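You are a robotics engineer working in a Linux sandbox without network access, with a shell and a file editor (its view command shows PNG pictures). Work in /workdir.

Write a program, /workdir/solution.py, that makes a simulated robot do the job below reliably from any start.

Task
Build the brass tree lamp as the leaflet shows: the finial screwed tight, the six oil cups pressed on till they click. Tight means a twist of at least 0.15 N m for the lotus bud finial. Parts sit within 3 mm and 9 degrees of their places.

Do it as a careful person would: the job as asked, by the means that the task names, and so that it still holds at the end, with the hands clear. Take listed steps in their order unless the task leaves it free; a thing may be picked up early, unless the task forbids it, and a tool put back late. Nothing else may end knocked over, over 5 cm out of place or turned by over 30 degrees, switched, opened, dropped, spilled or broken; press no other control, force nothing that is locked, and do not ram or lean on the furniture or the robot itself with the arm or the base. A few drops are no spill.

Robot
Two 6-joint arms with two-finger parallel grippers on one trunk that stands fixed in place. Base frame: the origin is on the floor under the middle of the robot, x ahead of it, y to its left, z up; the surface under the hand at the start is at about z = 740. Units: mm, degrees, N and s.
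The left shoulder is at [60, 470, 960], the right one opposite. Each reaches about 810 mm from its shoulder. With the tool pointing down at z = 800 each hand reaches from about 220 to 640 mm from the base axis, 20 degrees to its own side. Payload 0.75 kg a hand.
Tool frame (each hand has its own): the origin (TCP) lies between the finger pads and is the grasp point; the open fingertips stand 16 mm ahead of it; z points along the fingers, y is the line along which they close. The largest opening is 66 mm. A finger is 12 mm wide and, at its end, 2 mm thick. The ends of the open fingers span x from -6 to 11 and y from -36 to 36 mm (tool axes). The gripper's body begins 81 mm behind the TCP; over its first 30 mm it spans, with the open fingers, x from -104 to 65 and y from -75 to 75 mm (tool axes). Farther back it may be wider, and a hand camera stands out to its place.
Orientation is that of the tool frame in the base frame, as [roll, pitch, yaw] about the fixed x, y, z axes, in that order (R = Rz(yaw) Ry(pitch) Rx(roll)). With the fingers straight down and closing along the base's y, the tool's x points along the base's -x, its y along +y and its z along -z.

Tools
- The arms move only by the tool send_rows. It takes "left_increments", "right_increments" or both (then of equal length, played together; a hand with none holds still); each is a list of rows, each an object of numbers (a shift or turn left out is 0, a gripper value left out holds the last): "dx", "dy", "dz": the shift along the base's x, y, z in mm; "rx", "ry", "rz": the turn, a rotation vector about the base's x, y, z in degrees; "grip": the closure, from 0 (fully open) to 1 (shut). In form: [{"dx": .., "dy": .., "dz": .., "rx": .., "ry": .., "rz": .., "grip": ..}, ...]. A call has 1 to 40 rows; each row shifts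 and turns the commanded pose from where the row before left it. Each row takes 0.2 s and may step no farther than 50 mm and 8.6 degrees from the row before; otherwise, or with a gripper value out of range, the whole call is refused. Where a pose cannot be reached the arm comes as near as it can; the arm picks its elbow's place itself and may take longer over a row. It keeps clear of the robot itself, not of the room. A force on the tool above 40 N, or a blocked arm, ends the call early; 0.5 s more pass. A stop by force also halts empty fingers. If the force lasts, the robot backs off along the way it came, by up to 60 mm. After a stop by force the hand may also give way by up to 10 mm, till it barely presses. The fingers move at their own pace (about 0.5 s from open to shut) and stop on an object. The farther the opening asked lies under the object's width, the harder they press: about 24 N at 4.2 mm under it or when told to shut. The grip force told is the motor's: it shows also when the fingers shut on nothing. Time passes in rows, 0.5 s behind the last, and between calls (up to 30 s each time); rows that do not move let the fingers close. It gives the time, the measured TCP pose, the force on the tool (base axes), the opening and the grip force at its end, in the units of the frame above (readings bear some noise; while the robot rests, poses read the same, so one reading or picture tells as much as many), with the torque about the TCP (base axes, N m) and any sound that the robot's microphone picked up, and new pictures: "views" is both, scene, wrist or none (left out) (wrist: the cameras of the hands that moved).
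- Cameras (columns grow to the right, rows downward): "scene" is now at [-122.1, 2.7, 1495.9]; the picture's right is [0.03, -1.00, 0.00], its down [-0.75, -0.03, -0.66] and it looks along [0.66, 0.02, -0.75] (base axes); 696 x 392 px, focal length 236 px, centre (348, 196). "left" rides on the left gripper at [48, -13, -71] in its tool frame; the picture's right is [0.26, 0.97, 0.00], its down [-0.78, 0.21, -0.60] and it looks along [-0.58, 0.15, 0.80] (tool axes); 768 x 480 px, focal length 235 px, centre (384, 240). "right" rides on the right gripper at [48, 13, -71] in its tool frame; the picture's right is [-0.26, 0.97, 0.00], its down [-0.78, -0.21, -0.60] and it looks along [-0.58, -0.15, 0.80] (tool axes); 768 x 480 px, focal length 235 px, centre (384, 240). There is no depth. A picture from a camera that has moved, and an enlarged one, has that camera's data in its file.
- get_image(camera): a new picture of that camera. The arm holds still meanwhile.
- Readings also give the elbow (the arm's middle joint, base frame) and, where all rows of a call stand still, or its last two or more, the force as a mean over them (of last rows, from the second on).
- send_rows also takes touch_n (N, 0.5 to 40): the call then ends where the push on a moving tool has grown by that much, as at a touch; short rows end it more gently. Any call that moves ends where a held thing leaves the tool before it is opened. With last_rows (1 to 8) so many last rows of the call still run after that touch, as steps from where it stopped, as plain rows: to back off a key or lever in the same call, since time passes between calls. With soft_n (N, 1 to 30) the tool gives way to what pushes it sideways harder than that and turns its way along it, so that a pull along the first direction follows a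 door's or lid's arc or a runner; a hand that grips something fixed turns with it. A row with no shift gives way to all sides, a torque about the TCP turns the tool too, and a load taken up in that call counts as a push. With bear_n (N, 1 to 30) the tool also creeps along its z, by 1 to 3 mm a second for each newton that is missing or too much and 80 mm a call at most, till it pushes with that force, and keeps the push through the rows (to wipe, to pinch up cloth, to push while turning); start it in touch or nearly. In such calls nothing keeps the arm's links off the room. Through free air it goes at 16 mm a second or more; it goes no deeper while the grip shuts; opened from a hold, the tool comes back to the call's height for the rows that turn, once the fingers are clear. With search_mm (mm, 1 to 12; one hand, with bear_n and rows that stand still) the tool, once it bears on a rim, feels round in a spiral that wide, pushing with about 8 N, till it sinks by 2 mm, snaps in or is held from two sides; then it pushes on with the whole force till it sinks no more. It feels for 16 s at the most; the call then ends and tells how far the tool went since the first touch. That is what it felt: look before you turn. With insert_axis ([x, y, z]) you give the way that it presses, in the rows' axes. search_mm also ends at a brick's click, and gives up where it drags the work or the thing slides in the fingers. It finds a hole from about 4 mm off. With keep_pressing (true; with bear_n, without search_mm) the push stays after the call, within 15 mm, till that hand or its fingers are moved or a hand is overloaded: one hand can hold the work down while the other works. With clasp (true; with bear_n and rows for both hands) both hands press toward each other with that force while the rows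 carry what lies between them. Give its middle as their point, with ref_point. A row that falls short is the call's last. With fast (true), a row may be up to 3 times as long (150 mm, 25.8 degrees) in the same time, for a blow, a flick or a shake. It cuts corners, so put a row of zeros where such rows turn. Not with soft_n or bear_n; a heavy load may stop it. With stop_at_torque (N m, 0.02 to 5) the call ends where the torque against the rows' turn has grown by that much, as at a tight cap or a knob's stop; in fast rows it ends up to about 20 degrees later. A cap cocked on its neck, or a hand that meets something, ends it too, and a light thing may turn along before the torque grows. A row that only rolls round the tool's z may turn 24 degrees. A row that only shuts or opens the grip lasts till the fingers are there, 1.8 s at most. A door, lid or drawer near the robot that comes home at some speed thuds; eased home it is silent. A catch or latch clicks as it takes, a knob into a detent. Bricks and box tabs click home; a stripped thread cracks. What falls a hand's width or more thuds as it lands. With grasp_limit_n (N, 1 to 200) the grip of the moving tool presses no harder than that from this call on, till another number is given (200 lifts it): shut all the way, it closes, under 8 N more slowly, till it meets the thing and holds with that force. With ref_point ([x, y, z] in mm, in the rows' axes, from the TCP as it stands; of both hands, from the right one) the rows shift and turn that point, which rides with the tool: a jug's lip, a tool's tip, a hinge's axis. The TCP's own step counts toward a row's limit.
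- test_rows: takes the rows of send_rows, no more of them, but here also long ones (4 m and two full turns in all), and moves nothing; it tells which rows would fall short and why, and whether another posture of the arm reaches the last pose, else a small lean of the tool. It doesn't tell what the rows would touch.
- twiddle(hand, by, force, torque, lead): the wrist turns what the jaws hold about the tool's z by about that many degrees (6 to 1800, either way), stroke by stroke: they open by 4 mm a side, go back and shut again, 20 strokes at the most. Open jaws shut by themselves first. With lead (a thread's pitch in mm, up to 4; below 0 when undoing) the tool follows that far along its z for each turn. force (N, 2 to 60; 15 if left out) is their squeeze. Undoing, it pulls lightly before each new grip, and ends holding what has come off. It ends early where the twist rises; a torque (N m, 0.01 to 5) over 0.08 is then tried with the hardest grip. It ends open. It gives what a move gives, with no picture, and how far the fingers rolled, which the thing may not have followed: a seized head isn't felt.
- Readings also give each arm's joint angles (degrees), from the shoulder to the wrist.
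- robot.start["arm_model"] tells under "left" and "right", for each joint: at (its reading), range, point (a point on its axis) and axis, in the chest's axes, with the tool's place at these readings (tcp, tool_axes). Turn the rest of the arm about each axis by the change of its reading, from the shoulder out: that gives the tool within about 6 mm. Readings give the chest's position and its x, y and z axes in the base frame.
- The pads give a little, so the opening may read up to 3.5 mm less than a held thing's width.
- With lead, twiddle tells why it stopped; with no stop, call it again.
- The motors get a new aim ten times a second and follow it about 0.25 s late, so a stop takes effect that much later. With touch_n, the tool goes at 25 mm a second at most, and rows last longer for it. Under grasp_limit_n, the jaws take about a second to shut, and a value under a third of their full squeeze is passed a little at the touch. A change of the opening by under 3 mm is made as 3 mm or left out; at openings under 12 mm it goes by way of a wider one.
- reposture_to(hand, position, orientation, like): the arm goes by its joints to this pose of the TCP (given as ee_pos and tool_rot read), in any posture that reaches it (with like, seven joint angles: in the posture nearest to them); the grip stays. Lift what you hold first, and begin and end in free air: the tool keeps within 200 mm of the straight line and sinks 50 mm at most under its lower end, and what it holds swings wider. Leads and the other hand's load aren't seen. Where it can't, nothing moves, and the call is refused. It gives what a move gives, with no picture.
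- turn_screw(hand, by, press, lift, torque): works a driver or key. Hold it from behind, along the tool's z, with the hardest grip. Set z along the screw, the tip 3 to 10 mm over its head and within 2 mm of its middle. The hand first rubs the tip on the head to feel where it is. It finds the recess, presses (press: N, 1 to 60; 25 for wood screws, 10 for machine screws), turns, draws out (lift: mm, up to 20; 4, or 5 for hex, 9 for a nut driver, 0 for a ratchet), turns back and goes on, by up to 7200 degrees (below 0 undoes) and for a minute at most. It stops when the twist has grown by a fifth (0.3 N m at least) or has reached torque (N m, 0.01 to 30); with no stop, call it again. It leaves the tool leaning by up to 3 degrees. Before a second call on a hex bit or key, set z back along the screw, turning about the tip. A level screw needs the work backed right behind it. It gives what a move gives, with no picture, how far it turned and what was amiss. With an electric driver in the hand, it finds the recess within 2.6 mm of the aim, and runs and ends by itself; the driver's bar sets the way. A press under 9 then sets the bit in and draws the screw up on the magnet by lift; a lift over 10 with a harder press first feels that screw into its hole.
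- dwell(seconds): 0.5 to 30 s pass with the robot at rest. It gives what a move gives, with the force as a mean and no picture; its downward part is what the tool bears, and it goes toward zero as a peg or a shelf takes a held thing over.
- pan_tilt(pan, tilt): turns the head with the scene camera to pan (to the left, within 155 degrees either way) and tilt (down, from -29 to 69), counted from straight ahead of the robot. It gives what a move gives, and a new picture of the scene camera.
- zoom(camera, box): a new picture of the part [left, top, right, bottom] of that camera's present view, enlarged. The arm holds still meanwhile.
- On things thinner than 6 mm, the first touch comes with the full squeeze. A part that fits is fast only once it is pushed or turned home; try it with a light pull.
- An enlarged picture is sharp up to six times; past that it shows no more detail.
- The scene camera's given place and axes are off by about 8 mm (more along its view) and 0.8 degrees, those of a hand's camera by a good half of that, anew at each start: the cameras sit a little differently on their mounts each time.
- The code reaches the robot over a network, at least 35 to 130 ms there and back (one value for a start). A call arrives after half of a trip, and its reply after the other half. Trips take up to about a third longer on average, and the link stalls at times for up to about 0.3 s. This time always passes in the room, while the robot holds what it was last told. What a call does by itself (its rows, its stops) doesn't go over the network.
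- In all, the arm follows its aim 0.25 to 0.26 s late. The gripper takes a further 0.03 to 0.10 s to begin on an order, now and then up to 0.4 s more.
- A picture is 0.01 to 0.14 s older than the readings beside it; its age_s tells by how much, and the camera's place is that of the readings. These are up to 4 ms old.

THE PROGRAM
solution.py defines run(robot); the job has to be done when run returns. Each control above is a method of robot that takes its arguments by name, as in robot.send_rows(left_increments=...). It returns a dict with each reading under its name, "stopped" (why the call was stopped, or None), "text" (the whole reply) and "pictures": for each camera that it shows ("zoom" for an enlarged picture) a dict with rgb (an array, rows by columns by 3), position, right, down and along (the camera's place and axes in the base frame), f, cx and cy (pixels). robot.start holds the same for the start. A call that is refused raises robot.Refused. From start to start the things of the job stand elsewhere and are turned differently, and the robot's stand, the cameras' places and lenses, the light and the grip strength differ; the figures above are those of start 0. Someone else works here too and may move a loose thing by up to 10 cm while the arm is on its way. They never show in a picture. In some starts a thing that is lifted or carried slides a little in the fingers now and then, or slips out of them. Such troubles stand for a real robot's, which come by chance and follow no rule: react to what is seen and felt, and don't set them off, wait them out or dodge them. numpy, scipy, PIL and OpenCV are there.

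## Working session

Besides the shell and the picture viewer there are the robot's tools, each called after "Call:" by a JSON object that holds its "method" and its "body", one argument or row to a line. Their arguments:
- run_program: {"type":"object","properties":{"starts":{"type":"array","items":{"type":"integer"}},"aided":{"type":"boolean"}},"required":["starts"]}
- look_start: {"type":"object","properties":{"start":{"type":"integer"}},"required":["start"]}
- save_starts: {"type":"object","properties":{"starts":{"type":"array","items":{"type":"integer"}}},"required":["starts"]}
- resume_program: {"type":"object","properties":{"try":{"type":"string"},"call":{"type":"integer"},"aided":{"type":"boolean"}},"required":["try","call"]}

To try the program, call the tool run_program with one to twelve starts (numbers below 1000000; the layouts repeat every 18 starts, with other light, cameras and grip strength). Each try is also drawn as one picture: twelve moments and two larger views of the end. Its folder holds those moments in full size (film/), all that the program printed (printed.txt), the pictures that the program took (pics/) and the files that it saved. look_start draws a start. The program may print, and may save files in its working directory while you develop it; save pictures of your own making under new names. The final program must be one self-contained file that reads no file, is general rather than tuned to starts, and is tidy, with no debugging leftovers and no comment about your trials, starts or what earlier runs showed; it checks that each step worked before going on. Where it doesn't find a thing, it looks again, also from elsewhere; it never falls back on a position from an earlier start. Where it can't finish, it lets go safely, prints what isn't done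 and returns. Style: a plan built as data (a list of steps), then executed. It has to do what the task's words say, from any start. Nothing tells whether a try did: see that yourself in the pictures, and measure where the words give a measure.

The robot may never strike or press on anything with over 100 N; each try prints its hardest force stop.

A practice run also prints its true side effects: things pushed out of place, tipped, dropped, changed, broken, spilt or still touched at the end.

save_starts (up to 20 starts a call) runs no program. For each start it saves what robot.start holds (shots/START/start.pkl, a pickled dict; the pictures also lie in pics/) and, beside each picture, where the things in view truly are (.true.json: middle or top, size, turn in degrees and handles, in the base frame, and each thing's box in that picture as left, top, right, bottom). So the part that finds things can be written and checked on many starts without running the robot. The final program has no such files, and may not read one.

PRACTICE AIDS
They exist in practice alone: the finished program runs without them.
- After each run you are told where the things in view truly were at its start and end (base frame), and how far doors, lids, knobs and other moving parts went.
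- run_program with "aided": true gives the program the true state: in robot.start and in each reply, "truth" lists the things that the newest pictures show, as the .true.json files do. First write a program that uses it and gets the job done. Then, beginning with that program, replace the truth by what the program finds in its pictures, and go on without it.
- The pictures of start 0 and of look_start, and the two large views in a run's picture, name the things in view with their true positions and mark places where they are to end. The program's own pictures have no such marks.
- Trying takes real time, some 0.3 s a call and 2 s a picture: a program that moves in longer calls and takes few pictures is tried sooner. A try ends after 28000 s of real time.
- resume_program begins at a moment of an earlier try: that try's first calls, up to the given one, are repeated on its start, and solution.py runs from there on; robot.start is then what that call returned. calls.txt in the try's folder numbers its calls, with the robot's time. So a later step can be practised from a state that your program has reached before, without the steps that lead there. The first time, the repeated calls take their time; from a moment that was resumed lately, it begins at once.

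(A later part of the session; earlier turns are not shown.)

```bash
cd /workdir && cat src/f_fitting.py src/g_survey.py
```

```text
# ---------------------------------------------------------------- fitting shapes to pictures

def brassiness(rgb):
    """From 0 for felt, wood and grey to 1 for brass."""
    red, green, blue = np.moveaxis(rgb, -1, 0)
    yellow = (0.74 * green - 0.076 * red - blue) / (0.16 * green + 5)
    glint = np.minimum((green - 185) / 25, (np.minimum(red, green) - blue - 22) / 15)
    return np.clip(np.maximum(yellow, glint), 0, 1).astype(np.float32)


def hulls(thing, view, nearer_than=np.inf):
    """The outline of each piece in a view, as points in space and as pixels."""
    corners = thing.corners()
    pixels, depths, first = view.project(corners), view.depth(corners), 0
    for piece in thing.shape.pieces:
        span = np.s_[first:first + len(piece)]
        first += len(piece)
        if 3 < depths[span].min() < nearer_than:
            order = cv2.convexHull(pixels[span].astype(np.float32), returnPoints=False)[:, 0]
            yield corners[span][order], pixels[span][order]


def fill(mask, polygons):
    for polygon in polygons:
        cv2.fillConvexPoly(mask, np.clip((polygon - 0.5) * 8, -1e6, 1e6).round().astype(np.int32), 1, shift=3)
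    return mask


def cover(view, things, nearer_than=np.inf):
    mask = np.zeros(view.rgb.shape[:2], np.uint8)
    return fill(mask, (pixels for thing in things for _, pixels in hulls(thing, view, nearer_than)))


def clear_sight(view, thing, others):
    """Where in a view neither the robot stands before a thing nor another thing before or behind it."""
    depth = view.depth(thing.middle)
    mask = cover(view, others) | cover(view, view.robot, depth + 5)
    return 1 - cv2.dilate(mask, np.ones((2 * int(1.5 * view.focal / depth) + 3,) * 2, np.uint8))


def outline(thing, view, clear):
    """Points along the visible silhouette, with their outward directions in the picture."""
    scale = view.focal / view.depth(thing.middle)
    spacing = max(2.0, scale * (0.7 + thing.shape.radius / 50))
    pieces, points, normals = list(hulls(thing.face, view)), [np.zeros((0, 3))], [np.zeros((0, 2))]
    for corners, pixels in pieces:
        sides = np.roll(pixels, -1, axis=0) - pixels
        marks = np.concatenate([[0], np.cumsum(np.linalg.norm(sides, axis=1))])
        places = np.interp(np.arange(spacing / 2, marks[-1], spacing), marks, np.arange(len(marks)))
        side, share = places.astype(int), places[:, None] % 1
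        points.append(corners[side] * (1 - share) + np.roll(corners, -1, axis=0)[side] * share)
        normals.append(unit(sides[side, ::-1] * [1, -1]))
    points, normals = np.concatenate(points), np.concatenate(normals)
    outside = view.project(points) + normals * max(1.5, 0.6 * scale)
    keep = view.inside(outside, 3 * scale + 1)
    columns, rows = outside[keep].astype(int).T
    body = fill(np.zeros_like(clear), (pixels for _, pixels in pieces))
    keep[keep] = (body[rows, columns] == 0) & (clear[rows, columns] > 0)
    return points[keep], normals[keep]


def edge_offsets(view, points, normals, reach):
    """How far outward (mm) the brass ends at each point of an outline, and whether it ends there at all."""
    scale = view.focal / view.depth(points)[:, None]
    step = max(0.7 / scale.mean(), reach / 12)
    offsets = np.arange(-int(reach / step) - 4, int(reach / step) + 5) * step
    pixels = view.project(points)[:, None] + normals[:, None] * (offsets * scale)[..., None]
    brass = view.sample(view.brass, pixels) / 255
    drop = (brass[:, :-4] + brass[:, 1:-3] - brass[:, 3:-1] - brass[:, 4:]) / 2
    best = 1 + (drop * np.exp(-0.5 * (offsets[2:-2] / reach) ** 2))[:, 1:-1].argmax(axis=1)
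    before, at, after = (drop[np.arange(len(best)), best + shift] for shift in (-1, 0, 1))
    between_samples = np.clip((after - before) / np.maximum(2 * (2 * at - before - after), 1e-3), -0.5, 0.5)
    return offsets[2:-2][best] + between_samples * step, at > 0.3


def edge_slopes(view, points, normals, middle):
    """How each outline point moves outward with a shift (mm) or a turn (degrees) about the middle."""
    flat = (view.project(points) - view.centre) / view.focal
    outward = np.column_stack([normals, -(flat * normals).sum(axis=1)]) @ view.frame[:3, :3].T
    return np.column_stack([outward, np.radians(np.cross(points - middle, outward))])


def doubt(shifts, turns, axes=np.eye(3)):
    """The covariance of a pose that may be off by so much along and about three axes."""
    return block_diag(*[axes @ np.diag(np.square(three, dtype=float)) @ axes.T for three in (shifts, turns)])


def view_doubt(view, point):
    """How far (mm) a calibrated view may show a point off its place."""
    return 0.2 + 0.002 * length(point - view.eye)


class Fit:
    """The poses of things, refined together on the edges of their silhouettes in several views.

    Each view may shift as a whole, so how the things stand to each other comes out best."""

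    def __init__(self, guesses, views, others, reaches=(5, 3, 2, 1.2), marks=None):
        """guesses: (thing, how far its pose may be off, see doubt); marks: for some views, a point on the first thing's axis and where it is seen."""
        starts, self.views = [thing for thing, _ in guesses], views
        self.things = [Thing(thing.kind, thing.frame, thing.shape) for thing in starts]
        self.clear = {(part, index): clear_sight(view, thing, others + starts[:part] + starts[part + 1:])
                      for part, thing in enumerate(starts) for index, view in enumerate(views)
                      if view.shows(thing.middle, thing.shape.radius)}
        self.posed = 6 * len(starts)
        self.covariance = block_diag(*[spread for _, spread in guesses],
                                     *[view_doubt(view, starts[-1].middle) ** 2 * np.eye(2) for view in views])
        prior, self.values = np.linalg.inv(self.covariance), np.zeros(len(self.covariance))
        self.found, self.sought = np.zeros((2, len(starts)))
        marked = [self.marked(index, *marks[view]) for index, view in enumerate(views) if view in (marks or {})]
        for reach in reaches:
            self.sought[:] = 0
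            blocks = marked + [block for key in self.clear for block in self.edges(*key, reach)]
            if not blocks:
                return
            slope, offset, grain, owner = map(np.concatenate, zip(*blocks))
            for tolerance in (reach, reach / 2, reach / 3, reach / 3):
                miss = (offset - slope @ self.values) / np.maximum(tolerance, grain)
                trust = 0.3 / grain ** 2 / (1 + miss ** 2 * (owner >= 0)) ** 2
                self.covariance = np.linalg.inv((slope.T * trust) @ slope + prior)
                self.values = self.covariance @ (slope.T * trust) @ offset
            for thing, start, six in zip(self.things, starts, self.values[:self.posed].reshape(-1, 6)):
                thing.frame = shifted(turned(start.frame, six[3:], start.middle), six[:3])
            agreement = np.exp(-0.5 * ((offset - slope @ self.values) / (1.3 * grain)) ** 2)
            self.found = np.array([agreement[owner == part].sum() for part in range(len(starts))])

    def slopes(self, part, index, points, normals):
        slope = np.zeros((len(points), len(self.values)))
        slope[:, 6 * part:6 * part + 6] = edge_slopes(self.views[index], points, normals, self.things[part].middle)
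        slope[:, self.posed + 2 * index:self.posed + 2 * index + 2] = normals
        return slope

    def marked(self, index, point, seen):
        view = self.views[index]
        along = unit(view.project(point + Z) - view.project(point))
        normal = np.array([along[1], -along[0]])
        offset = (view.project(seen) - view.project(point)) @ normal * view.depth(point) / view.focal
        return self.slopes(0, index, point[None], normal[None]), [offset], [0.06], [-1]

    def edges(self, part, index, reach):
        thing, view = self.things[part], self.views[index]
        shift = self.values[self.posed + 2 * index:self.posed + 2 * index + 2]
        points, normals = outline(thing, view, self.clear[part, index])
        if len(points) >= 5:
            self.sought[part] += len(points)
            offset, seen = edge_offsets(view, points + view.frame[:3, :2] @ shift, normals,
                                        reach + 1.5 * thing.shape.rough)
            slope = self.slopes(part, index, points[seen], normals[seen])
            grain = 0.3 + thing.shape.rough + 0.4 * view.depth(thing.middle) / view.focal
            yield slope, offset[seen] + slope @ self.values, np.full(len(slope), grain), np.full(len(slope), part)

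    @property
    def thing(self):
        return self.things[-1]

    @property
    def support(self):
        """The share of the last thing's outline that the pictures bear out."""
        return self.found[-1] / (self.sought[-1] + 15)


def brass_areas(thing, view, clear):
    """Areas (square mm) in a view: of a thing's visible silhouette, of brass in it, of brass just round it."""
    scale = view.focal / view.depth(thing.middle)
    pixels = view.project(thing.corners())
    low = np.clip(pixels.min(axis=0) - 6 * scale, 0, view.size - 1).astype(int)
    high = np.clip(pixels.max(axis=0) + 6 * scale, low + 1, view.size).astype(int)
    window = np.s_[low[1]:high[1], low[0]:high[0]]
    body, brass, clear = cover(view, [thing.face])[window], view.brass[window] / 255, clear[window]
    away = cv2.distanceTransform(1 - body, cv2.DIST_L2, 3) / scale
    return np.array([(body * clear).sum(), (body * clear * brass).sum(),
                     (((away > 1) & (away < 5)) * clear * brass).sum()]) / scale ** 2


# ---------------------------------------------------------------- the steel rod

ACROSS_STEP = 0.1
ACROSS = np.arange(-160, 161) * ACROSS_STEP


def rod_edges(view, axis, others):
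    """How strong the edges that run along the rod are, at each distance across it; None where it is hidden."""
    across = unit(np.cross(Z, axis[0] - view.eye))
    pixels = view.project(axis[:, None] + across * ACROSS[:, None])
    hidden = cover(view, others + view.robot, view.depth(axis).max())
    middle = pixels[:, 80:-80]
    good = view.inside(middle, 2).all(axis=1) & ~view.sample(hidden, middle).any(axis=1) & (view.depth(axis) > 30)
    if good.sum() < 16:
        return None
    colours = np.log(view.sample(view.rgb, pixels[good]).astype(np.float32) + 20)
    blur = max(0.12, 0.5 * view.depth(axis[good]).mean() / view.focal) / ACROSS_STEP
    steps = np.gradient(cv2.GaussianBlur(colours, (0, 0), blur, sigmaY=4), axis=1)
    strength = np.sqrt(np.abs(steps).sum(axis=-1)).mean(axis=0)
    return strength / np.median(strength) - 1, across, axis[good].mean(axis=0)


def rod_score(strength, eye, across, point, yaws):
    """How well edges fit the square rod's corners, for each yaw and each shift across."""
    angles = np.radians(yaws[:, None] + [45, 135, 225, 315])
    corners = 2 ** 0.5 * ROD_HALF * np.dstack([np.cos(angles), np.sin(angles)])
    sight = (point - eye)[:2]
    depths = 1 + corners @ sight / (sight @ sight)
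    places = corners @ across[:2] / depths
    left, right = places.min(axis=1), places.max(axis=1)
    front = places[np.arange(len(yaws)), depths.argmin(axis=1)]
    first, last, middle = (np.interp(place[:, None] + ACROSS[80:-80], ACROSS, strength)
                           for place in (left, right, front))
    apart = np.clip(np.minimum(front - left, right - front), 0, 1)[:, None]
    return 2 * np.sqrt(np.maximum(first, 0) * np.maximum(last, 0)) + 0.4 * apart * middle


def sight_rod(frame, bare_from, views, others, yaws):
    """The rod's yaw, and for each view that shows it a point of its axis and where that is seen."""
    axis = apply(frame, Z * np.arange(bare_from + 3, ROD_SHOULDER - 3, 0.8)[:, None])
    edges = {view: rod_edges(view, axis, others) for view in views if len(axis)}
    edges = {view: found for view, found in edges.items() if found}
    scores = {view: rod_score(strength, view.eye, across, point, yaws)
              for view, (strength, across, point) in edges.items()}
    if not scores:
        return None, {}
    best = sum(score.max(axis=1) for score in scores.values()).argmax()
    if DEBUG: print('rod',[(v.camera,yaws[s.max(1).argmax()].round(1),s[best].max().round(1),ACROSS[80+s[best].argmax()].round(1)) for v,s in scores.items()])
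    return yaws[best], {view: (point, point + across * ACROSS[80 + scores[view][best].argmax()])
                        for view, (_, across, point) in edges.items() if scores[view][best].max() > 1.0}


# ---------------------------------------------------------------- finding the parts on the table

SURVEY_STEP, SURVEY_HEIGHT = 2.0, 758.0


class Mat:
    def __init__(self, scene_views):
        box = mat_box(top_view(scene_views, table_points(2.0, MAT), 8))
        corners = TABLE_AREA[0] + 2.0 * cv2.boxPoints(box)[:, ::-1].astype(float)
        self.centre, sides = corners.mean(axis=0), corners[[1, 3]] - corners[0]
        self.axes, self.half = unit(sides), np.linalg.norm(sides, axis=1) / 2 + 3
        outline = self.centre + (self.half * [[1, 1], [1, -1], [-1, -1], [-1, 1]]) @ self.axes
        self.piece = np.array([[x, y, z] for x, y in outline for z in (TABLE - 50, MAT)])

    def inset(self, points):
        """How far inside the mat's edge points lie."""
        return (self.half - np.abs((points[..., :2] - self.centre) @ self.axes.T)).min(axis=-1)

    def floor(self, points):
        return np.where(self.inset(points) > 0, MAT, TABLE)

    def lay(self, shape, spot, axes):
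        """The pose of a shape that lies with its middle over a spot."""
        lowest = ((shape.corners - shape.middle) @ axes[2]).min()
        return pose(np.array([*spot[:2], self.floor(np.asarray(spot)) - lowest]) - axes @ shape.middle, axes)

    def gap(self, thing):
        """How far a thing's lowest point is above what it lies on."""
        corners = thing.corners()
        return (corners[:, 2] - self.floor(corners)).min()

    def straddled_by(self, thing):
        insets = self.inset(thing.corners())
        return insets.min() < 4 and insets.max() > -4


def find_leaflet(scene_views, mat):
    """A wedge round the leaflet, which stands behind the mat and leans away from the robot."""
    points = table_points(2.0, TABLE)
    colours = top_view(scene_views, points, 8)
    red, blue = tints(colours)
    white = (np.abs(red) < 0.14) & (blue > -0.3) & (colours[..., 1] > 0.9 * np.median(colours[mat.inset(points) > 0, 1]))
    white &= (points[..., 0] > mat.centre[0]) & (mat.inset(points) < 0) & (np.abs(points[..., 1] - mat.centre[1]) < 330)
    white = cv2.morphologyEx(np.uint8(white), cv2.MORPH_OPEN, np.ones((4, 4)))
    columns = np.flatnonzero(white.sum(axis=0) > 8)
    if len(columns) < 40:
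        return []
    x, y, _ = points[white.argmax(axis=0)[columns], columns].T
    slope = np.median((x[30:] - x[:-30]) / (y[30:] - y[:-30]))
    front = np.median(x - slope * y)
    ends = y[np.abs(x - slope * y - front) < 6][[0, -1]] + [-15, 15]
    return [np.array([[front + slope * end + back, end, height]
                      for end in ends for back, height in ((-5, TABLE), (45, 985), (250, TABLE))])]


def ways_to_lie(thing):
    """For each way that a part can lie, the axes at each yaw that looks different."""
    for pitch, roll in thing.shape.rests:
        if thing.kind in PEG_REACH:
            yaws = np.arange(0, 180, 400 / thing.shape.radius)
        elif 0 < pitch < 170:
            yaws = np.arange(0, 180 if thing.kind == "bead" else 360, 24)
        else:
            yaws = np.arange(0, 72, 12) if thing.kind == "top bowl" else [0]
        yield [turn(Z * yaw) @ turn(Y * pitch) @ turn(X * roll) for yaw in yaws]


def flattened(things, view, origin):
    """The outlines of things as cells (column, row) of a top view."""
    return [((view.hit(pixels, SURVEY_HEIGHT)[:, :2] - origin) / SURVEY_STEP + 0.5)[:, ::-1]
            for thing in things for _, pixels in hulls(thing, view) if view.rays(pixels)[:, 2].max() < -0.1]


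def best_match(thing, view, evidence, origin):
    """Slides a thing over a top view: its best score, and where its middle is then."""
    flats = flattened([thing], view, origin)
    low, high = np.floor(np.concatenate(flats).min(axis=0)), np.ceil(np.concatenate(flats).max(axis=0))
    stamp = fill(np.zeros((high - low + 1)[::-1].astype(int), np.uint8), [flat - low for flat in flats])
    if np.any(np.array(stamp.shape) > evidence.shape):
        return -np.inf, thing.middle
    _, score, _, cell = cv2.minMaxLoc(cv2.matchTemplate(evidence, stamp.astype(np.float32), cv2.TM_CCORR))
    return score, thing.middle + [*((cell - low)[::-1] * SURVEY_STEP), 0]


def rest_fit(thing, views, others, mat):
    """Fits a part that lies on the table, where at the mat's edge it may lean; returns it with its merit."""
    on_edge = mat.straddled_by(thing)
    tilt = 15 if on_edge else 4 if thing.tilt > 20 else 0.3
    fit = Fit([(thing, doubt([5, 5, 6 if on_edge else 1.2], [tilt, tilt, 20]))], views, others,
              (8, 6, 4, 3, 2, 1.2) if on_edge else (6, 4, 2, 1.2))
    seen, brass, beside = sum((brass_areas(fit.thing, views[index], clear) for (_, index), clear in fit.clear.items()),
                              np.zeros(3))
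    fit.merit = fit.support ** 0.5 * max(2.5 * brass - 1.5 * seen - beside, 0)
    if abs(mat.gap(fit.thing)) > (6 if on_edge else 4):
        fit.merit *= 0.6
    if (fit.thing.tilt > 35) != (thing.kind == "finial"):
        fit.merit *= 0.92
    return fit


def sharpest(views, point, count):
    """The views that show a place on the table best."""
    clear = [view for view in views if view.depth(point) > 25 and view.inside(view.project(point), 10)
             and angle(view.eye - point, Z) < 70 and not view.hides(point)]
    return sorted(clear, key=lambda view: length(point - view.eye) / view.focal)[:count]


def identify(spot, view, evidence, origin, views, others, kinds, mat):
    """The fit of the kind of part, and way to lie, that explains a patch of brass best."""
    guesses = []
    for kind in kinds:
        shape = SHAPES[kind]
        for turns in ways_to_lie(Thing(kind, np.eye(4))):
            matches = sorted(((*best_match(Thing(kind, mat.lay(shape, spot, axes)), view, evidence, origin), axes)
                              for axes in turns), key=lambda match: -match[0])
            guesses += [(score, Thing(kind, mat.lay(shape, middle, axes))) for score, middle, axes in matches[:2]]
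    least = max(0.6 * max(score for score, _ in guesses), 40)
    fits = [rest_fit(thing, views, others, mat) for score, thing in guesses if score > least]
    if DEBUG>1: print('   ',[(f.thing.kind,round(f.thing.tilt),round(f.support,2),round(f.merit)) for f in sorted(fits,key=lambda f:-f.merit)[:5]])
    return max(fits, key=lambda fit: fit.merit, default=None)


def survey(spotters, helpers, known, wanted, mat, blind=()):
    """Finds wanted parts (a Counter of kinds) as brass that the known things don't explain.

    The spotters are pictures from one place; the helpers, from other places, serve to tell parts apart."""
    points, view = table_points(SURVEY_STEP, SURVEY_HEIGHT), spotters[0]
    colours = top_view(spotters, points, 3 * SURVEY_STEP)
    brass = cv2.morphologyEx(brassiness(colours), cv2.MORPH_CLOSE, np.ones((3, 3)))
    unseen = colours.sum(axis=-1) == 0

    def shadow(things, margin):
        return grown(fill(np.zeros(brass.shape, np.uint8), flattened(things, view, TABLE_AREA[0])), margin)

    found, tried, known = [], np.zeros(brass.shape, bool), list(known)
    unseen |= shadow(view.robot + list(blind), 1)
    while kinds := list(wanted - Counter(thing.kind for thing in found)):
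        evidence = np.where(shadow(known, 1) | unseen, -0.15, 2 * brass - 1).astype(np.float32)
        solid = cv2.morphologyEx(np.uint8((evidence > 0) & ~tried), cv2.MORPH_OPEN, np.ones((3, 3)))
        count, labels, stats, centres = cv2.connectedComponentsWithStats(solid)
        if count < 2 or stats[1:, cv2.CC_STAT_AREA].max() < 60:
            break
        label = 1 + stats[1:, cv2.CC_STAT_AREA].argmax()
        left, top, wide, high, _ = stats[label]
        row, column = max(top - 70, 0), max(left - 70, 0)
        window = np.s_[row:top + high + 70, column:left + wide + 70]
        spot = np.append(TABLE_AREA[0] + centres[label, ::-1] * SURVEY_STEP, SURVEY_HEIGHT)
        views = sorted(spotters, key=lambda view: np.abs(view.project(spot) / view.size - 0.5).max())[:1]
        fit = identify(spot, view, np.where(grown(labels[window] == label, 3), evidence[window],
                                            np.minimum(evidence[window], 0.4)),
                       TABLE_AREA[0] + np.array([row, column]) * SURVEY_STEP,
                       views + sharpest(helpers, spot, 3), known, kinds, mat)
        if DEBUG: print(stats[label,4],fit and (fit.thing.kind,fit.thing.middle.round(),round(fit.thing.tilt),round(fit.support,2),fit.sought))
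        if fit and fit.support > 0.3 and fit.merit > 0 and (shadow([fit.thing], 1) & (labels == label)).sum() > 30:
            found.append(fit.thing)
            known += [fit.thing] + [Thing("rod", fit.thing.frame, ROD)] * (fit.thing.kind == "foot")
        else:
            tried |= labels == label
    return found
```

```bash
cd /workdir && cat src/h_planning.py src/i_workshop.py
```

```text
# ---------------------------------------------------------------- planning

FAR = 35.0  # gaps wider than this are not told apart
PLATFORM = block((-300, 205), (-700, 700), (700, 845))
Grip = namedtuple("Grip", "height width opening")  # where a part is held, its width there, the fingers' opening
GRIPS = {"drip plate": Grip(15.5, 23.4, 42), "top bowl": Grip(15, 22.4, 35), "bead": Grip(14, 26.8, 43),
         "cup": Grip(23, 37, 53), "finial": Grip(19, 26.6, 43), **dict.fromkeys(PEG_REACH, Grip(13.5, 24, 40))}
STANDOFF = 55.0  # how far from a part the hand stops to look

HOVER = 14.0  # how far above the rod or a peg a part stops to be lined up


class Option(namedtuple("Option", "cost hand tool above")):
    """A way to take or leave a part; above: how far the tool stays over the usual height."""

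    def __lt__(self, other):
        return self.cost < other.cost


class Seat(namedtuple("Seat", "kind frame rise slide")):
    """Where a part goes; it is put on from rise above, and may slide the last way by itself."""

    def frames(self):
        spins = (0, 180) if self.kind in PEG_REACH else range(0, 360, 5 if self.kind == "cup" else 15)
        return [self.frame @ pose(rotation=turn(Z * spin)) for spin in spins]


class Space:
    """What one arm has to keep clear of."""

    def __init__(self, chain, hand, things, furniture):
        self.chain, self.hand, self.furniture = chain, hand, furniture
        self.points = np.concatenate([thing.points() for thing in things] + [np.zeros((1, 3))])
        self.high = self.points[self.points[:, 2] > MAT + 40]

    def room(self, body):
        """The gap round a body; the furniture's flat faces count as a little farther off."""
        local = apply(inverse(body.frame), self.points)
        near = local[np.all((local > body.shape.low - FAR) & (local < body.shape.high + FAR), axis=1)]
        return min(body.shape.distances(near).min(initial=FAR), self.furniture.distances(body.points()).min() + 5)

    def gap(self, q, width, load=None):
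        """The gap round the forearm, the gripper and its load (a thing in the tool's frame)."""
        elbow, wrist, tool = self.chain.links(q)
        along, offsets = unit(wrist - elbow), self.high - elbow
        offsets -= np.clip(offsets @ along, 0, FOREARM)[:, None] * along
        gap = min(np.linalg.norm(offsets, axis=1).min(initial=99) - LINK_RADIUS,
                  self.room(Thing("gripper", tool, gripper(self.hand, round(width)))))
        return min(gap, self.room(Thing(load.kind, tool @ load.frame))) if load else gap

    def free(self, start, end, width, load, margin):
        """Whether the straight way in joint space keeps a margin, or near its ends as much as they do."""
        reach = np.abs(end - start) @ np.radians([600, 550, 450, 220, 260, 150]) * 0.6 + 1e-6
        first, last = self.gap(start, width, load), self.gap(end, width, load)
        done, gap = 0.0, first
        while done < reach:
            need = min(margin, first - 2 + 0.1 * done, last - 2 + 0.1 * (reach - done))
            if gap < need:
                return False
            done += max(gap - need, 8) + 4
            gap = self.gap(start + (end - start) * min(done / reach, 1), width, load)
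        return True

    def route(self, start, end, width, load=None, margin=22):
        """Corners of a free way between two postures, the end included."""
        if self.free(start, end, width, load, margin):
            return [end]
        random, nodes = np.random.default_rng(0), [start, end]
        for spread in np.repeat([10, 18, 28], 90):
            q = start + (end - start) * np.clip(random.uniform(-0.3, 1.3), 0, 1) + random.normal(0, spread, 6)
            q[1] -= abs(random.normal(0, spread / 2))
            if len(nodes) < 70 and self.chain.comfortable(q) and self.gap(q, width, load) > margin + 3:
                nodes.append(q)
        nodes = np.array(nodes)
        costs = np.linalg.norm((nodes[:, None] - nodes) * [1, 1, 1, 0.5, 0.5, 0.4], axis=2) + 8
        checked = set()
        while True:
            totals, onward = dijkstra(costs, indices=1, return_predecessors=True)
            if np.isinf(totals[0]):
                raise Trouble("no free way for the " + self.hand + " arm")
            way = [0]
            while way[-1] != 1:
                way.append(onward[way[-1]])
            for a, b in zip(way, way[1:]):
                if (a, b) not in checked and not self.free(nodes[a], nodes[b], width, load, margin):
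                    costs[a, b] = costs[b, a] = 0
                    break
                checked.add((a, b))
            else:
                return list(nodes[way[1:]])

    def strain(self, tools, width, load=None, least=4.0):
        """How awkward a sequence of tool poses is; infinite where it can't be done."""
        postures = []
        for tool in tools:
            postures.append(self.chain.posture(tool))
            if postures[-1] is None:
                return np.inf
        postures, gap = np.array(postures), FAR
        if np.abs(np.diff(postures, axis=0)).max(initial=0) > 50:
            return np.inf
        for q in postures:
            gap = min(gap, self.gap(q, width, load))
            if gap < least:
                return np.inf
        return 12 / gap + (15 / postures[:, 4].min()) ** 2 + (25 / postures[:, 2].min()) ** 2 \
            + (np.abs(postures[:, [3, 5]]).max() / 150) ** 2


def hold(kind, lean):
    """The tool's pose in the frame of a part that it holds at a lean from the part's axis."""
    axes = tool_axes(0, lean)
    return pose(Z * GRIPS[kind].height - axes @ PAD, axes)


@lru_cache(maxsize=None)
def leans(kind):
    """The leans at which the open gripper fits round a part."""
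    fingers = gripper("left", GRIPS[kind].opening)
    fitting = [lean for lean in range(-40, 141, 5) if fingers.distances(
        apply(inverse(hold(kind, lean)), SHAPES[kind].points)).min() > (0.5 if SHAPES[kind].dish else 5)]
    return [lean for lean in fitting if lean % 10 == 0 or lean + 5 not in fitting or lean - 5 not in fitting]


def alike(thing):
    """The poses of a part that look the same as its own."""
    frames = [thing.frame]
    if thing.kind == "bead" and thing.tilt > 45:
        frames.append(turned(thing.frame, thing.frame[:3, 0] * 180, thing.middle))
    for frame in frames:
        if thing.kind in PEG_REACH:
            spins = (0, 180)
        else:
            spins = bearing(frame[2, :3]) + np.array([0, 180]) if thing.tilt % 155 > 25 else np.arange(0, 360, 15)
        for spin in spins:
            yield frame @ pose(rotation=turn(Z * spin))


def grasps(thing, lean):
    """The tool poses that hold a part at a lean with the fingers closing about level."""
    return [frame @ hold(thing.kind, lean) for frame in alike(thing)]


def backed(tool, distance):
    """A tool pose some way back along the way in, which runs between the fingers and the vertical."""
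    return shifted(tool, unit(1.2 * Z - tool[:3, 2]) * distance)


def withdrawn(tool):
    """A tool pose from which the open fingers are clear of what they held on the lamp."""
    return shifted(tool, -45 * unit(tool[:3, 2] * [1, 1, 0.4]))


def table_options(spaces, thing, allowed, heights=(0, 3.5, 6.5)):
    """For each hand and lean, the least awkward way to take a part up from the table or to put it down there."""
    options = {}
    for raised in heights:
        for hand, lean in allowed:
            for tool in grasps(thing, lean):
                tool = shifted(tool, Z * raised)
                cost = raised / 2 + spaces[hand].strain([backed(tool, far) for far in (0, 18, STANDOFF)],
                                                        GRIPS[thing.kind].opening, least=4 if raised else 6)
                if cost < options.get((hand, lean), (np.inf,))[0]:
                    options[hand, lean] = Option(cost, hand, tool, raised)
        if len(options) >= 3:
            break
    return options


def seat_option(space, seat, tool):
    """How awkward it is to bring a part down to its seat with the tool ending at a pose, or at the lowest
    height above that where there is room; from there the part has to slide down the rod by itself."""
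    opening, best = GRIPS[seat.kind].opening, Option(np.inf, space.hand, tool, 0)
    cost = space.strain([shifted(tool, Z * (seat.rise + HOVER))], opening)
    for height in np.linspace(seat.rise, 0, int(seat.rise / 16) + 2):
        here = shifted(tool, Z * height)
        cost = max(cost, space.strain([here], opening)) if cost < np.inf else cost
        if cost == np.inf:
            break
        if height <= seat.slide and cost + height / 25 < best.cost \
                and space.strain([here, withdrawn(here)], opening) < np.inf:
            best = Option(cost + height / 25, space.hand, tool, height)
    return best


def seat_options(spaces, seat, allowed):
    """For each hand and lean, the least awkward way to seat a part."""
    options = {}
    for hand, lean in allowed:
        best = min(seat_option(spaces[hand], seat, frame @ hold(seat.kind, lean)) for frame in seat.frames())
        if best.cost < np.inf:
            options[hand, lean] = best
    return options


# ---------------------------------------------------------------- what is where

STOCK = Counter({"drip plate": 1, "long arm": 1, "middle arm": 1, "short arm": 1, "top bowl": 1,
                 "cup": 6, "bead": 4, "finial": 1})
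PARK = (280, 480, 1080, 0, 0)  # poses of the left tool as x, y, z, azimuth, lean; the right one mirrors them
CALIBRATION_POSES = (
    (240, 450, 900, 50, -20), (460, 400, 870, 20, 55), (540, 190, 1040, 45, 45), (430, 180, 1050, 30, -16),
    (400, 180, 1030, -50, 10), (380, 400, 1030, -50, 10), (540, 440, 870, -120, -20), (570, 380, 870, -100, 55),
    (590, 350, 870, -45, 55), (380, 360, 900, -20, 10), (290, 470, 900, -60, 45))


def mirrored(hand, x, y, z, azimuth, lean):
    return pose([x, y * SIDE[hand], z], tool_axes(azimuth * SIDE[hand], lean))


def other(hand):
    return HANDS[1 - HANDS.index(hand)]


class Lamp:
    """The foot, whose x runs square to a face of the rod, and the parts on it, in the foot's frame."""

    def __init__(self, frame):
        self.frame, self.parts = frame, [Thing("foot", np.eye(4))]

    def things(self):
        return [Thing(part.kind, self.frame @ part.frame, part.shape)
                for part in self.parts + [Thing("rod", np.eye(4), ROD)]]

    def column(self):
        """The foot and the round parts on the rod, as one thing."""
        parts = [part for part in self.parts if part.kind in ("foot", "drip plate", "bead", "finial")]
        return Thing("lamp", self.frame, Shape([apply(part.frame, piece) for part in parts
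                                                for piece in part.shape.face.pieces], rough=0.3))

    def branches(self):
        return [thing for thing in self.things() if thing.kind in ("top bowl", "cup", *PEG_REACH)]

    @property
    def bare_from(self):
        return max(part.corners()[:, 2].max() for part in self.parts if part.kind != "cup")


class Workshop:
    """The robot with what it knows of the table, the lamp and what its hands hold."""

    def __init__(self, robot):
        self.rig = Rig(robot)
        self.mat = self.lamp = self.furniture = None
        self.leaflet, self.loose, self.loads, self.homes = [], [], dict.fromkeys(HANDS), {}

    def things(self, but=None):
        return [thing for thing in self.loose + (self.lamp.things() if self.lamp else []) if thing is not but]

    def held(self, hand):
        load = self.loads[hand]
        return Thing(load.kind, self.rig.tool(hand) @ load.frame)

    def missing(self):
        present = self.loose + self.lamp.parts + [load for load in self.loads.values() if load]
        return STOCK - Counter(thing.kind for thing in present)

    # ---- moving about

    def space(self, hand, things, other_at=None):
        return Space(self.rig.arms[hand].chain, hand, things + self.rig.bodies(other(hand), other_at), self.furniture)

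    def spaces(self, things):
        """What each arm has to keep clear of while the other one is at its home."""
        return {hand: self.space(hand, things, self.homes[other(hand)]) for hand in HANDS}

    def path(self, hand, q):
        load = self.loads[hand]
        corners = self.space(hand, self.things()).route(self.rig.joints(hand), q, self.rig.arms[hand].width, load)
        return self.rig.sweep(hand, corners, 0.8 if load else 1.1)

    def posture(self, hand, tool):
        q = self.rig.arms[hand].chain.posture(tool)
        if q is None:
            raise Trouble("a pose is out of reach")
        return q

    def go(self, hand, q):
        if np.abs(q - self.rig.joints(hand)).max() > 2.5:
            self.rig.move({hand: self.path(hand, q)})

    def park(self):
        for hand in sorted(HANDS, key=lambda hand: -SIDE[hand] * self.rig.tool(hand)[1, 3]):
            self.go(hand, self.posture(hand, mirrored(hand, *PARK)))

    def choose_homes(self):
        """Each hand's home is where its camera looks down on the lamp from that arm's side."""
        for hand in HANDS:
            chain, centre = self.rig.arms[hand].chain, self.lamp.frame[:3, 3]
            space, options = Space(chain, hand, self.things(), self.furniture), []
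            for swing in range(0, 61, 15):
                azimuth = bearing(centre - chain.shoulder) - SIDE[hand] * swing
                for lean in (25, 35, 45):
                    tool = pose(centre - 270 * heading(azimuth) + Z * 290, tool_axes(azimuth, lean))
                    cost = space.strain([tool], OPEN, least=30) + abs(wrap(azimuth + 70 * SIDE[hand])) / 40
                    options.append(Option(cost + abs(lean - 40) / 30, hand, tool, 0))
            self.homes[hand] = self.posture(hand, min(options).tool)

    def go_home(self, hand):
        self.go(hand, self.homes[hand])
        if not self.loads[hand] and self.rig.arms[hand].width < OPEN - 4:
            self.rig.grip(hand, OPEN)

    # ---- looking

    def tiles(self):
        """Enlarged pictures of the scene camera that cover the table."""
        return [self.rig.zoom("scene", np.array([[x, y, MAT]]), 150) for x in (650, 370) for y in (430, 0, -430)]

    def close_ups(self, points, margin, cameras=HANDS + ("scene",)):
        """Enlarged pictures of some points from the cameras that can see them."""
        views = []
        for camera in cameras:
            lens = self.rig.lens(camera)
            if not all(lens.hides(point) for point in points):
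                views.append(self.rig.zoom(camera, points, margin))
        return [view for view in views if view]

    def blind(self):
        return [Thing("leaflet", np.eye(4), Shape([piece], spacing=15.0)) for piece in self.leaflet]

    def find_lamp(self, tiles, helpers):
        self.mat = Mat(tiles)
        self.leaflet = find_leaflet(tiles, self.mat)
        self.furniture = Shape([block((0, 1200), (-900, 900), (600, TABLE)), PLATFORM, self.mat.piece] + self.leaflet)
        feet = survey(tiles, helpers, [], Counter(["foot"]), self.mat, self.blind())
        if not feet:
            raise Trouble("the lamp's foot is not to be seen")
        self.lamp = Lamp(pose(feet[0].frame[:3, 3]))

    def set_up(self):
        """Calibrates the arms and cameras on the table, and finds everything on it."""
        rig = self.rig
        rig.move({hand: rig.sweep(hand, [rig.joints(hand) - [0, 9, 0, 0, 0, 0],
                                         self.posture(hand, mirrored(hand, *PARK))]) for hand in HANDS})
        rig.turn_head(0, 50)
        tiles, views = self.tiles(), []
        self.find_lamp(tiles, [])
        for numbers in CALIBRATION_POSES + (PARK,):
            postures = {hand: self.posture(hand, mirrored(hand, *numbers)) for hand in HANDS}
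            paths = {hand: self.path(hand, q) for hand, q in postures.items()
                     if self.space(hand, self.things()).gap(q, OPEN) > 25}
            if paths:
                reply = rig.play(paths, rest=2, views="wrist")
                views += [rig.view(hand, reply["pictures"][hand]) for hand in paths]
        agreeing = rig.calibration.fit(tiles, views)
        if min(agreeing.values()) < 5:
            raise Trouble("the cameras can't be brought to agree")
        self.find_lamp(tiles, views)
        self.loose = survey(tiles, views, self.things(), STOCK, self.mat, self.blind())
        self.choose_homes()
        rig.move({hand: self.path(hand, self.homes[hand]) for hand in HANDS})
        self.check_lamp(np.arange(45, 135, 0.5))

    def refresh(self):
        """Forgets the loose parts that are seen to be gone, and looks for all that are missing."""
        tiles = self.tiles()
        for thing in list(self.loose):
            for tile in sharpest(tiles, thing.middle, 1):
                seen, brass, _ = brass_areas(thing, tile, clear_sight(tile, thing, self.things(but=thing)))
                if seen > 250 and brass < 0.5 * seen:
                    self.loose.remove(thing)
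        self.loose += survey(tiles, [], self.things(), self.missing(), self.mat, self.blind())

    def fit_lamp(self, views, yaws=(), more=(), reaches=(5, 3, 2, 1.2)):
        """Fits the lamp, and more things along with it; yaws: by how much the rod may have turned."""
        lamp, others = self.lamp, self.loose + self.lamp.branches()
        yaw, marks = sight_rod(lamp.frame, lamp.bare_from, views, lamp.branches() + [thing for thing, _ in more],
                               bearing(lamp.frame[:3, 0]) + np.array(yaws if len(yaws) else [0.0]))
        fit = Fit([(lamp.column(), doubt([3, 3, 1], [0.01] * 3))] + list(more), views,
                  others + [Thing("rod", lamp.frame, Shape(ROD.pieces[:1]))] * int(lamp.bare_from < 100), reaches, marks)
        lamp.frame = pose(fit.things[0].frame[:3, 3], lamp.frame[:3, :3] if yaw is None else turn(Z * yaw))
        if DEBUG: print('   lamp',lamp.frame[:3,3],bearing(lamp.frame[:3,0]),[v.camera for v in views],[v.camera for v in marks],fit.found.round(),fit.sought,fit.values.round(1))
        return fit

    def check_lamp(self, yaws=np.arange(-8, 8.1, 0.5)):
        views = self.close_ups(apply(self.lamp.frame, [Z * 10, Z * ROD_TOP]), 45)
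        self.fit_lamp(views, yaws, reaches=(8, 5, 3, 2, 1.2))
        return views
```

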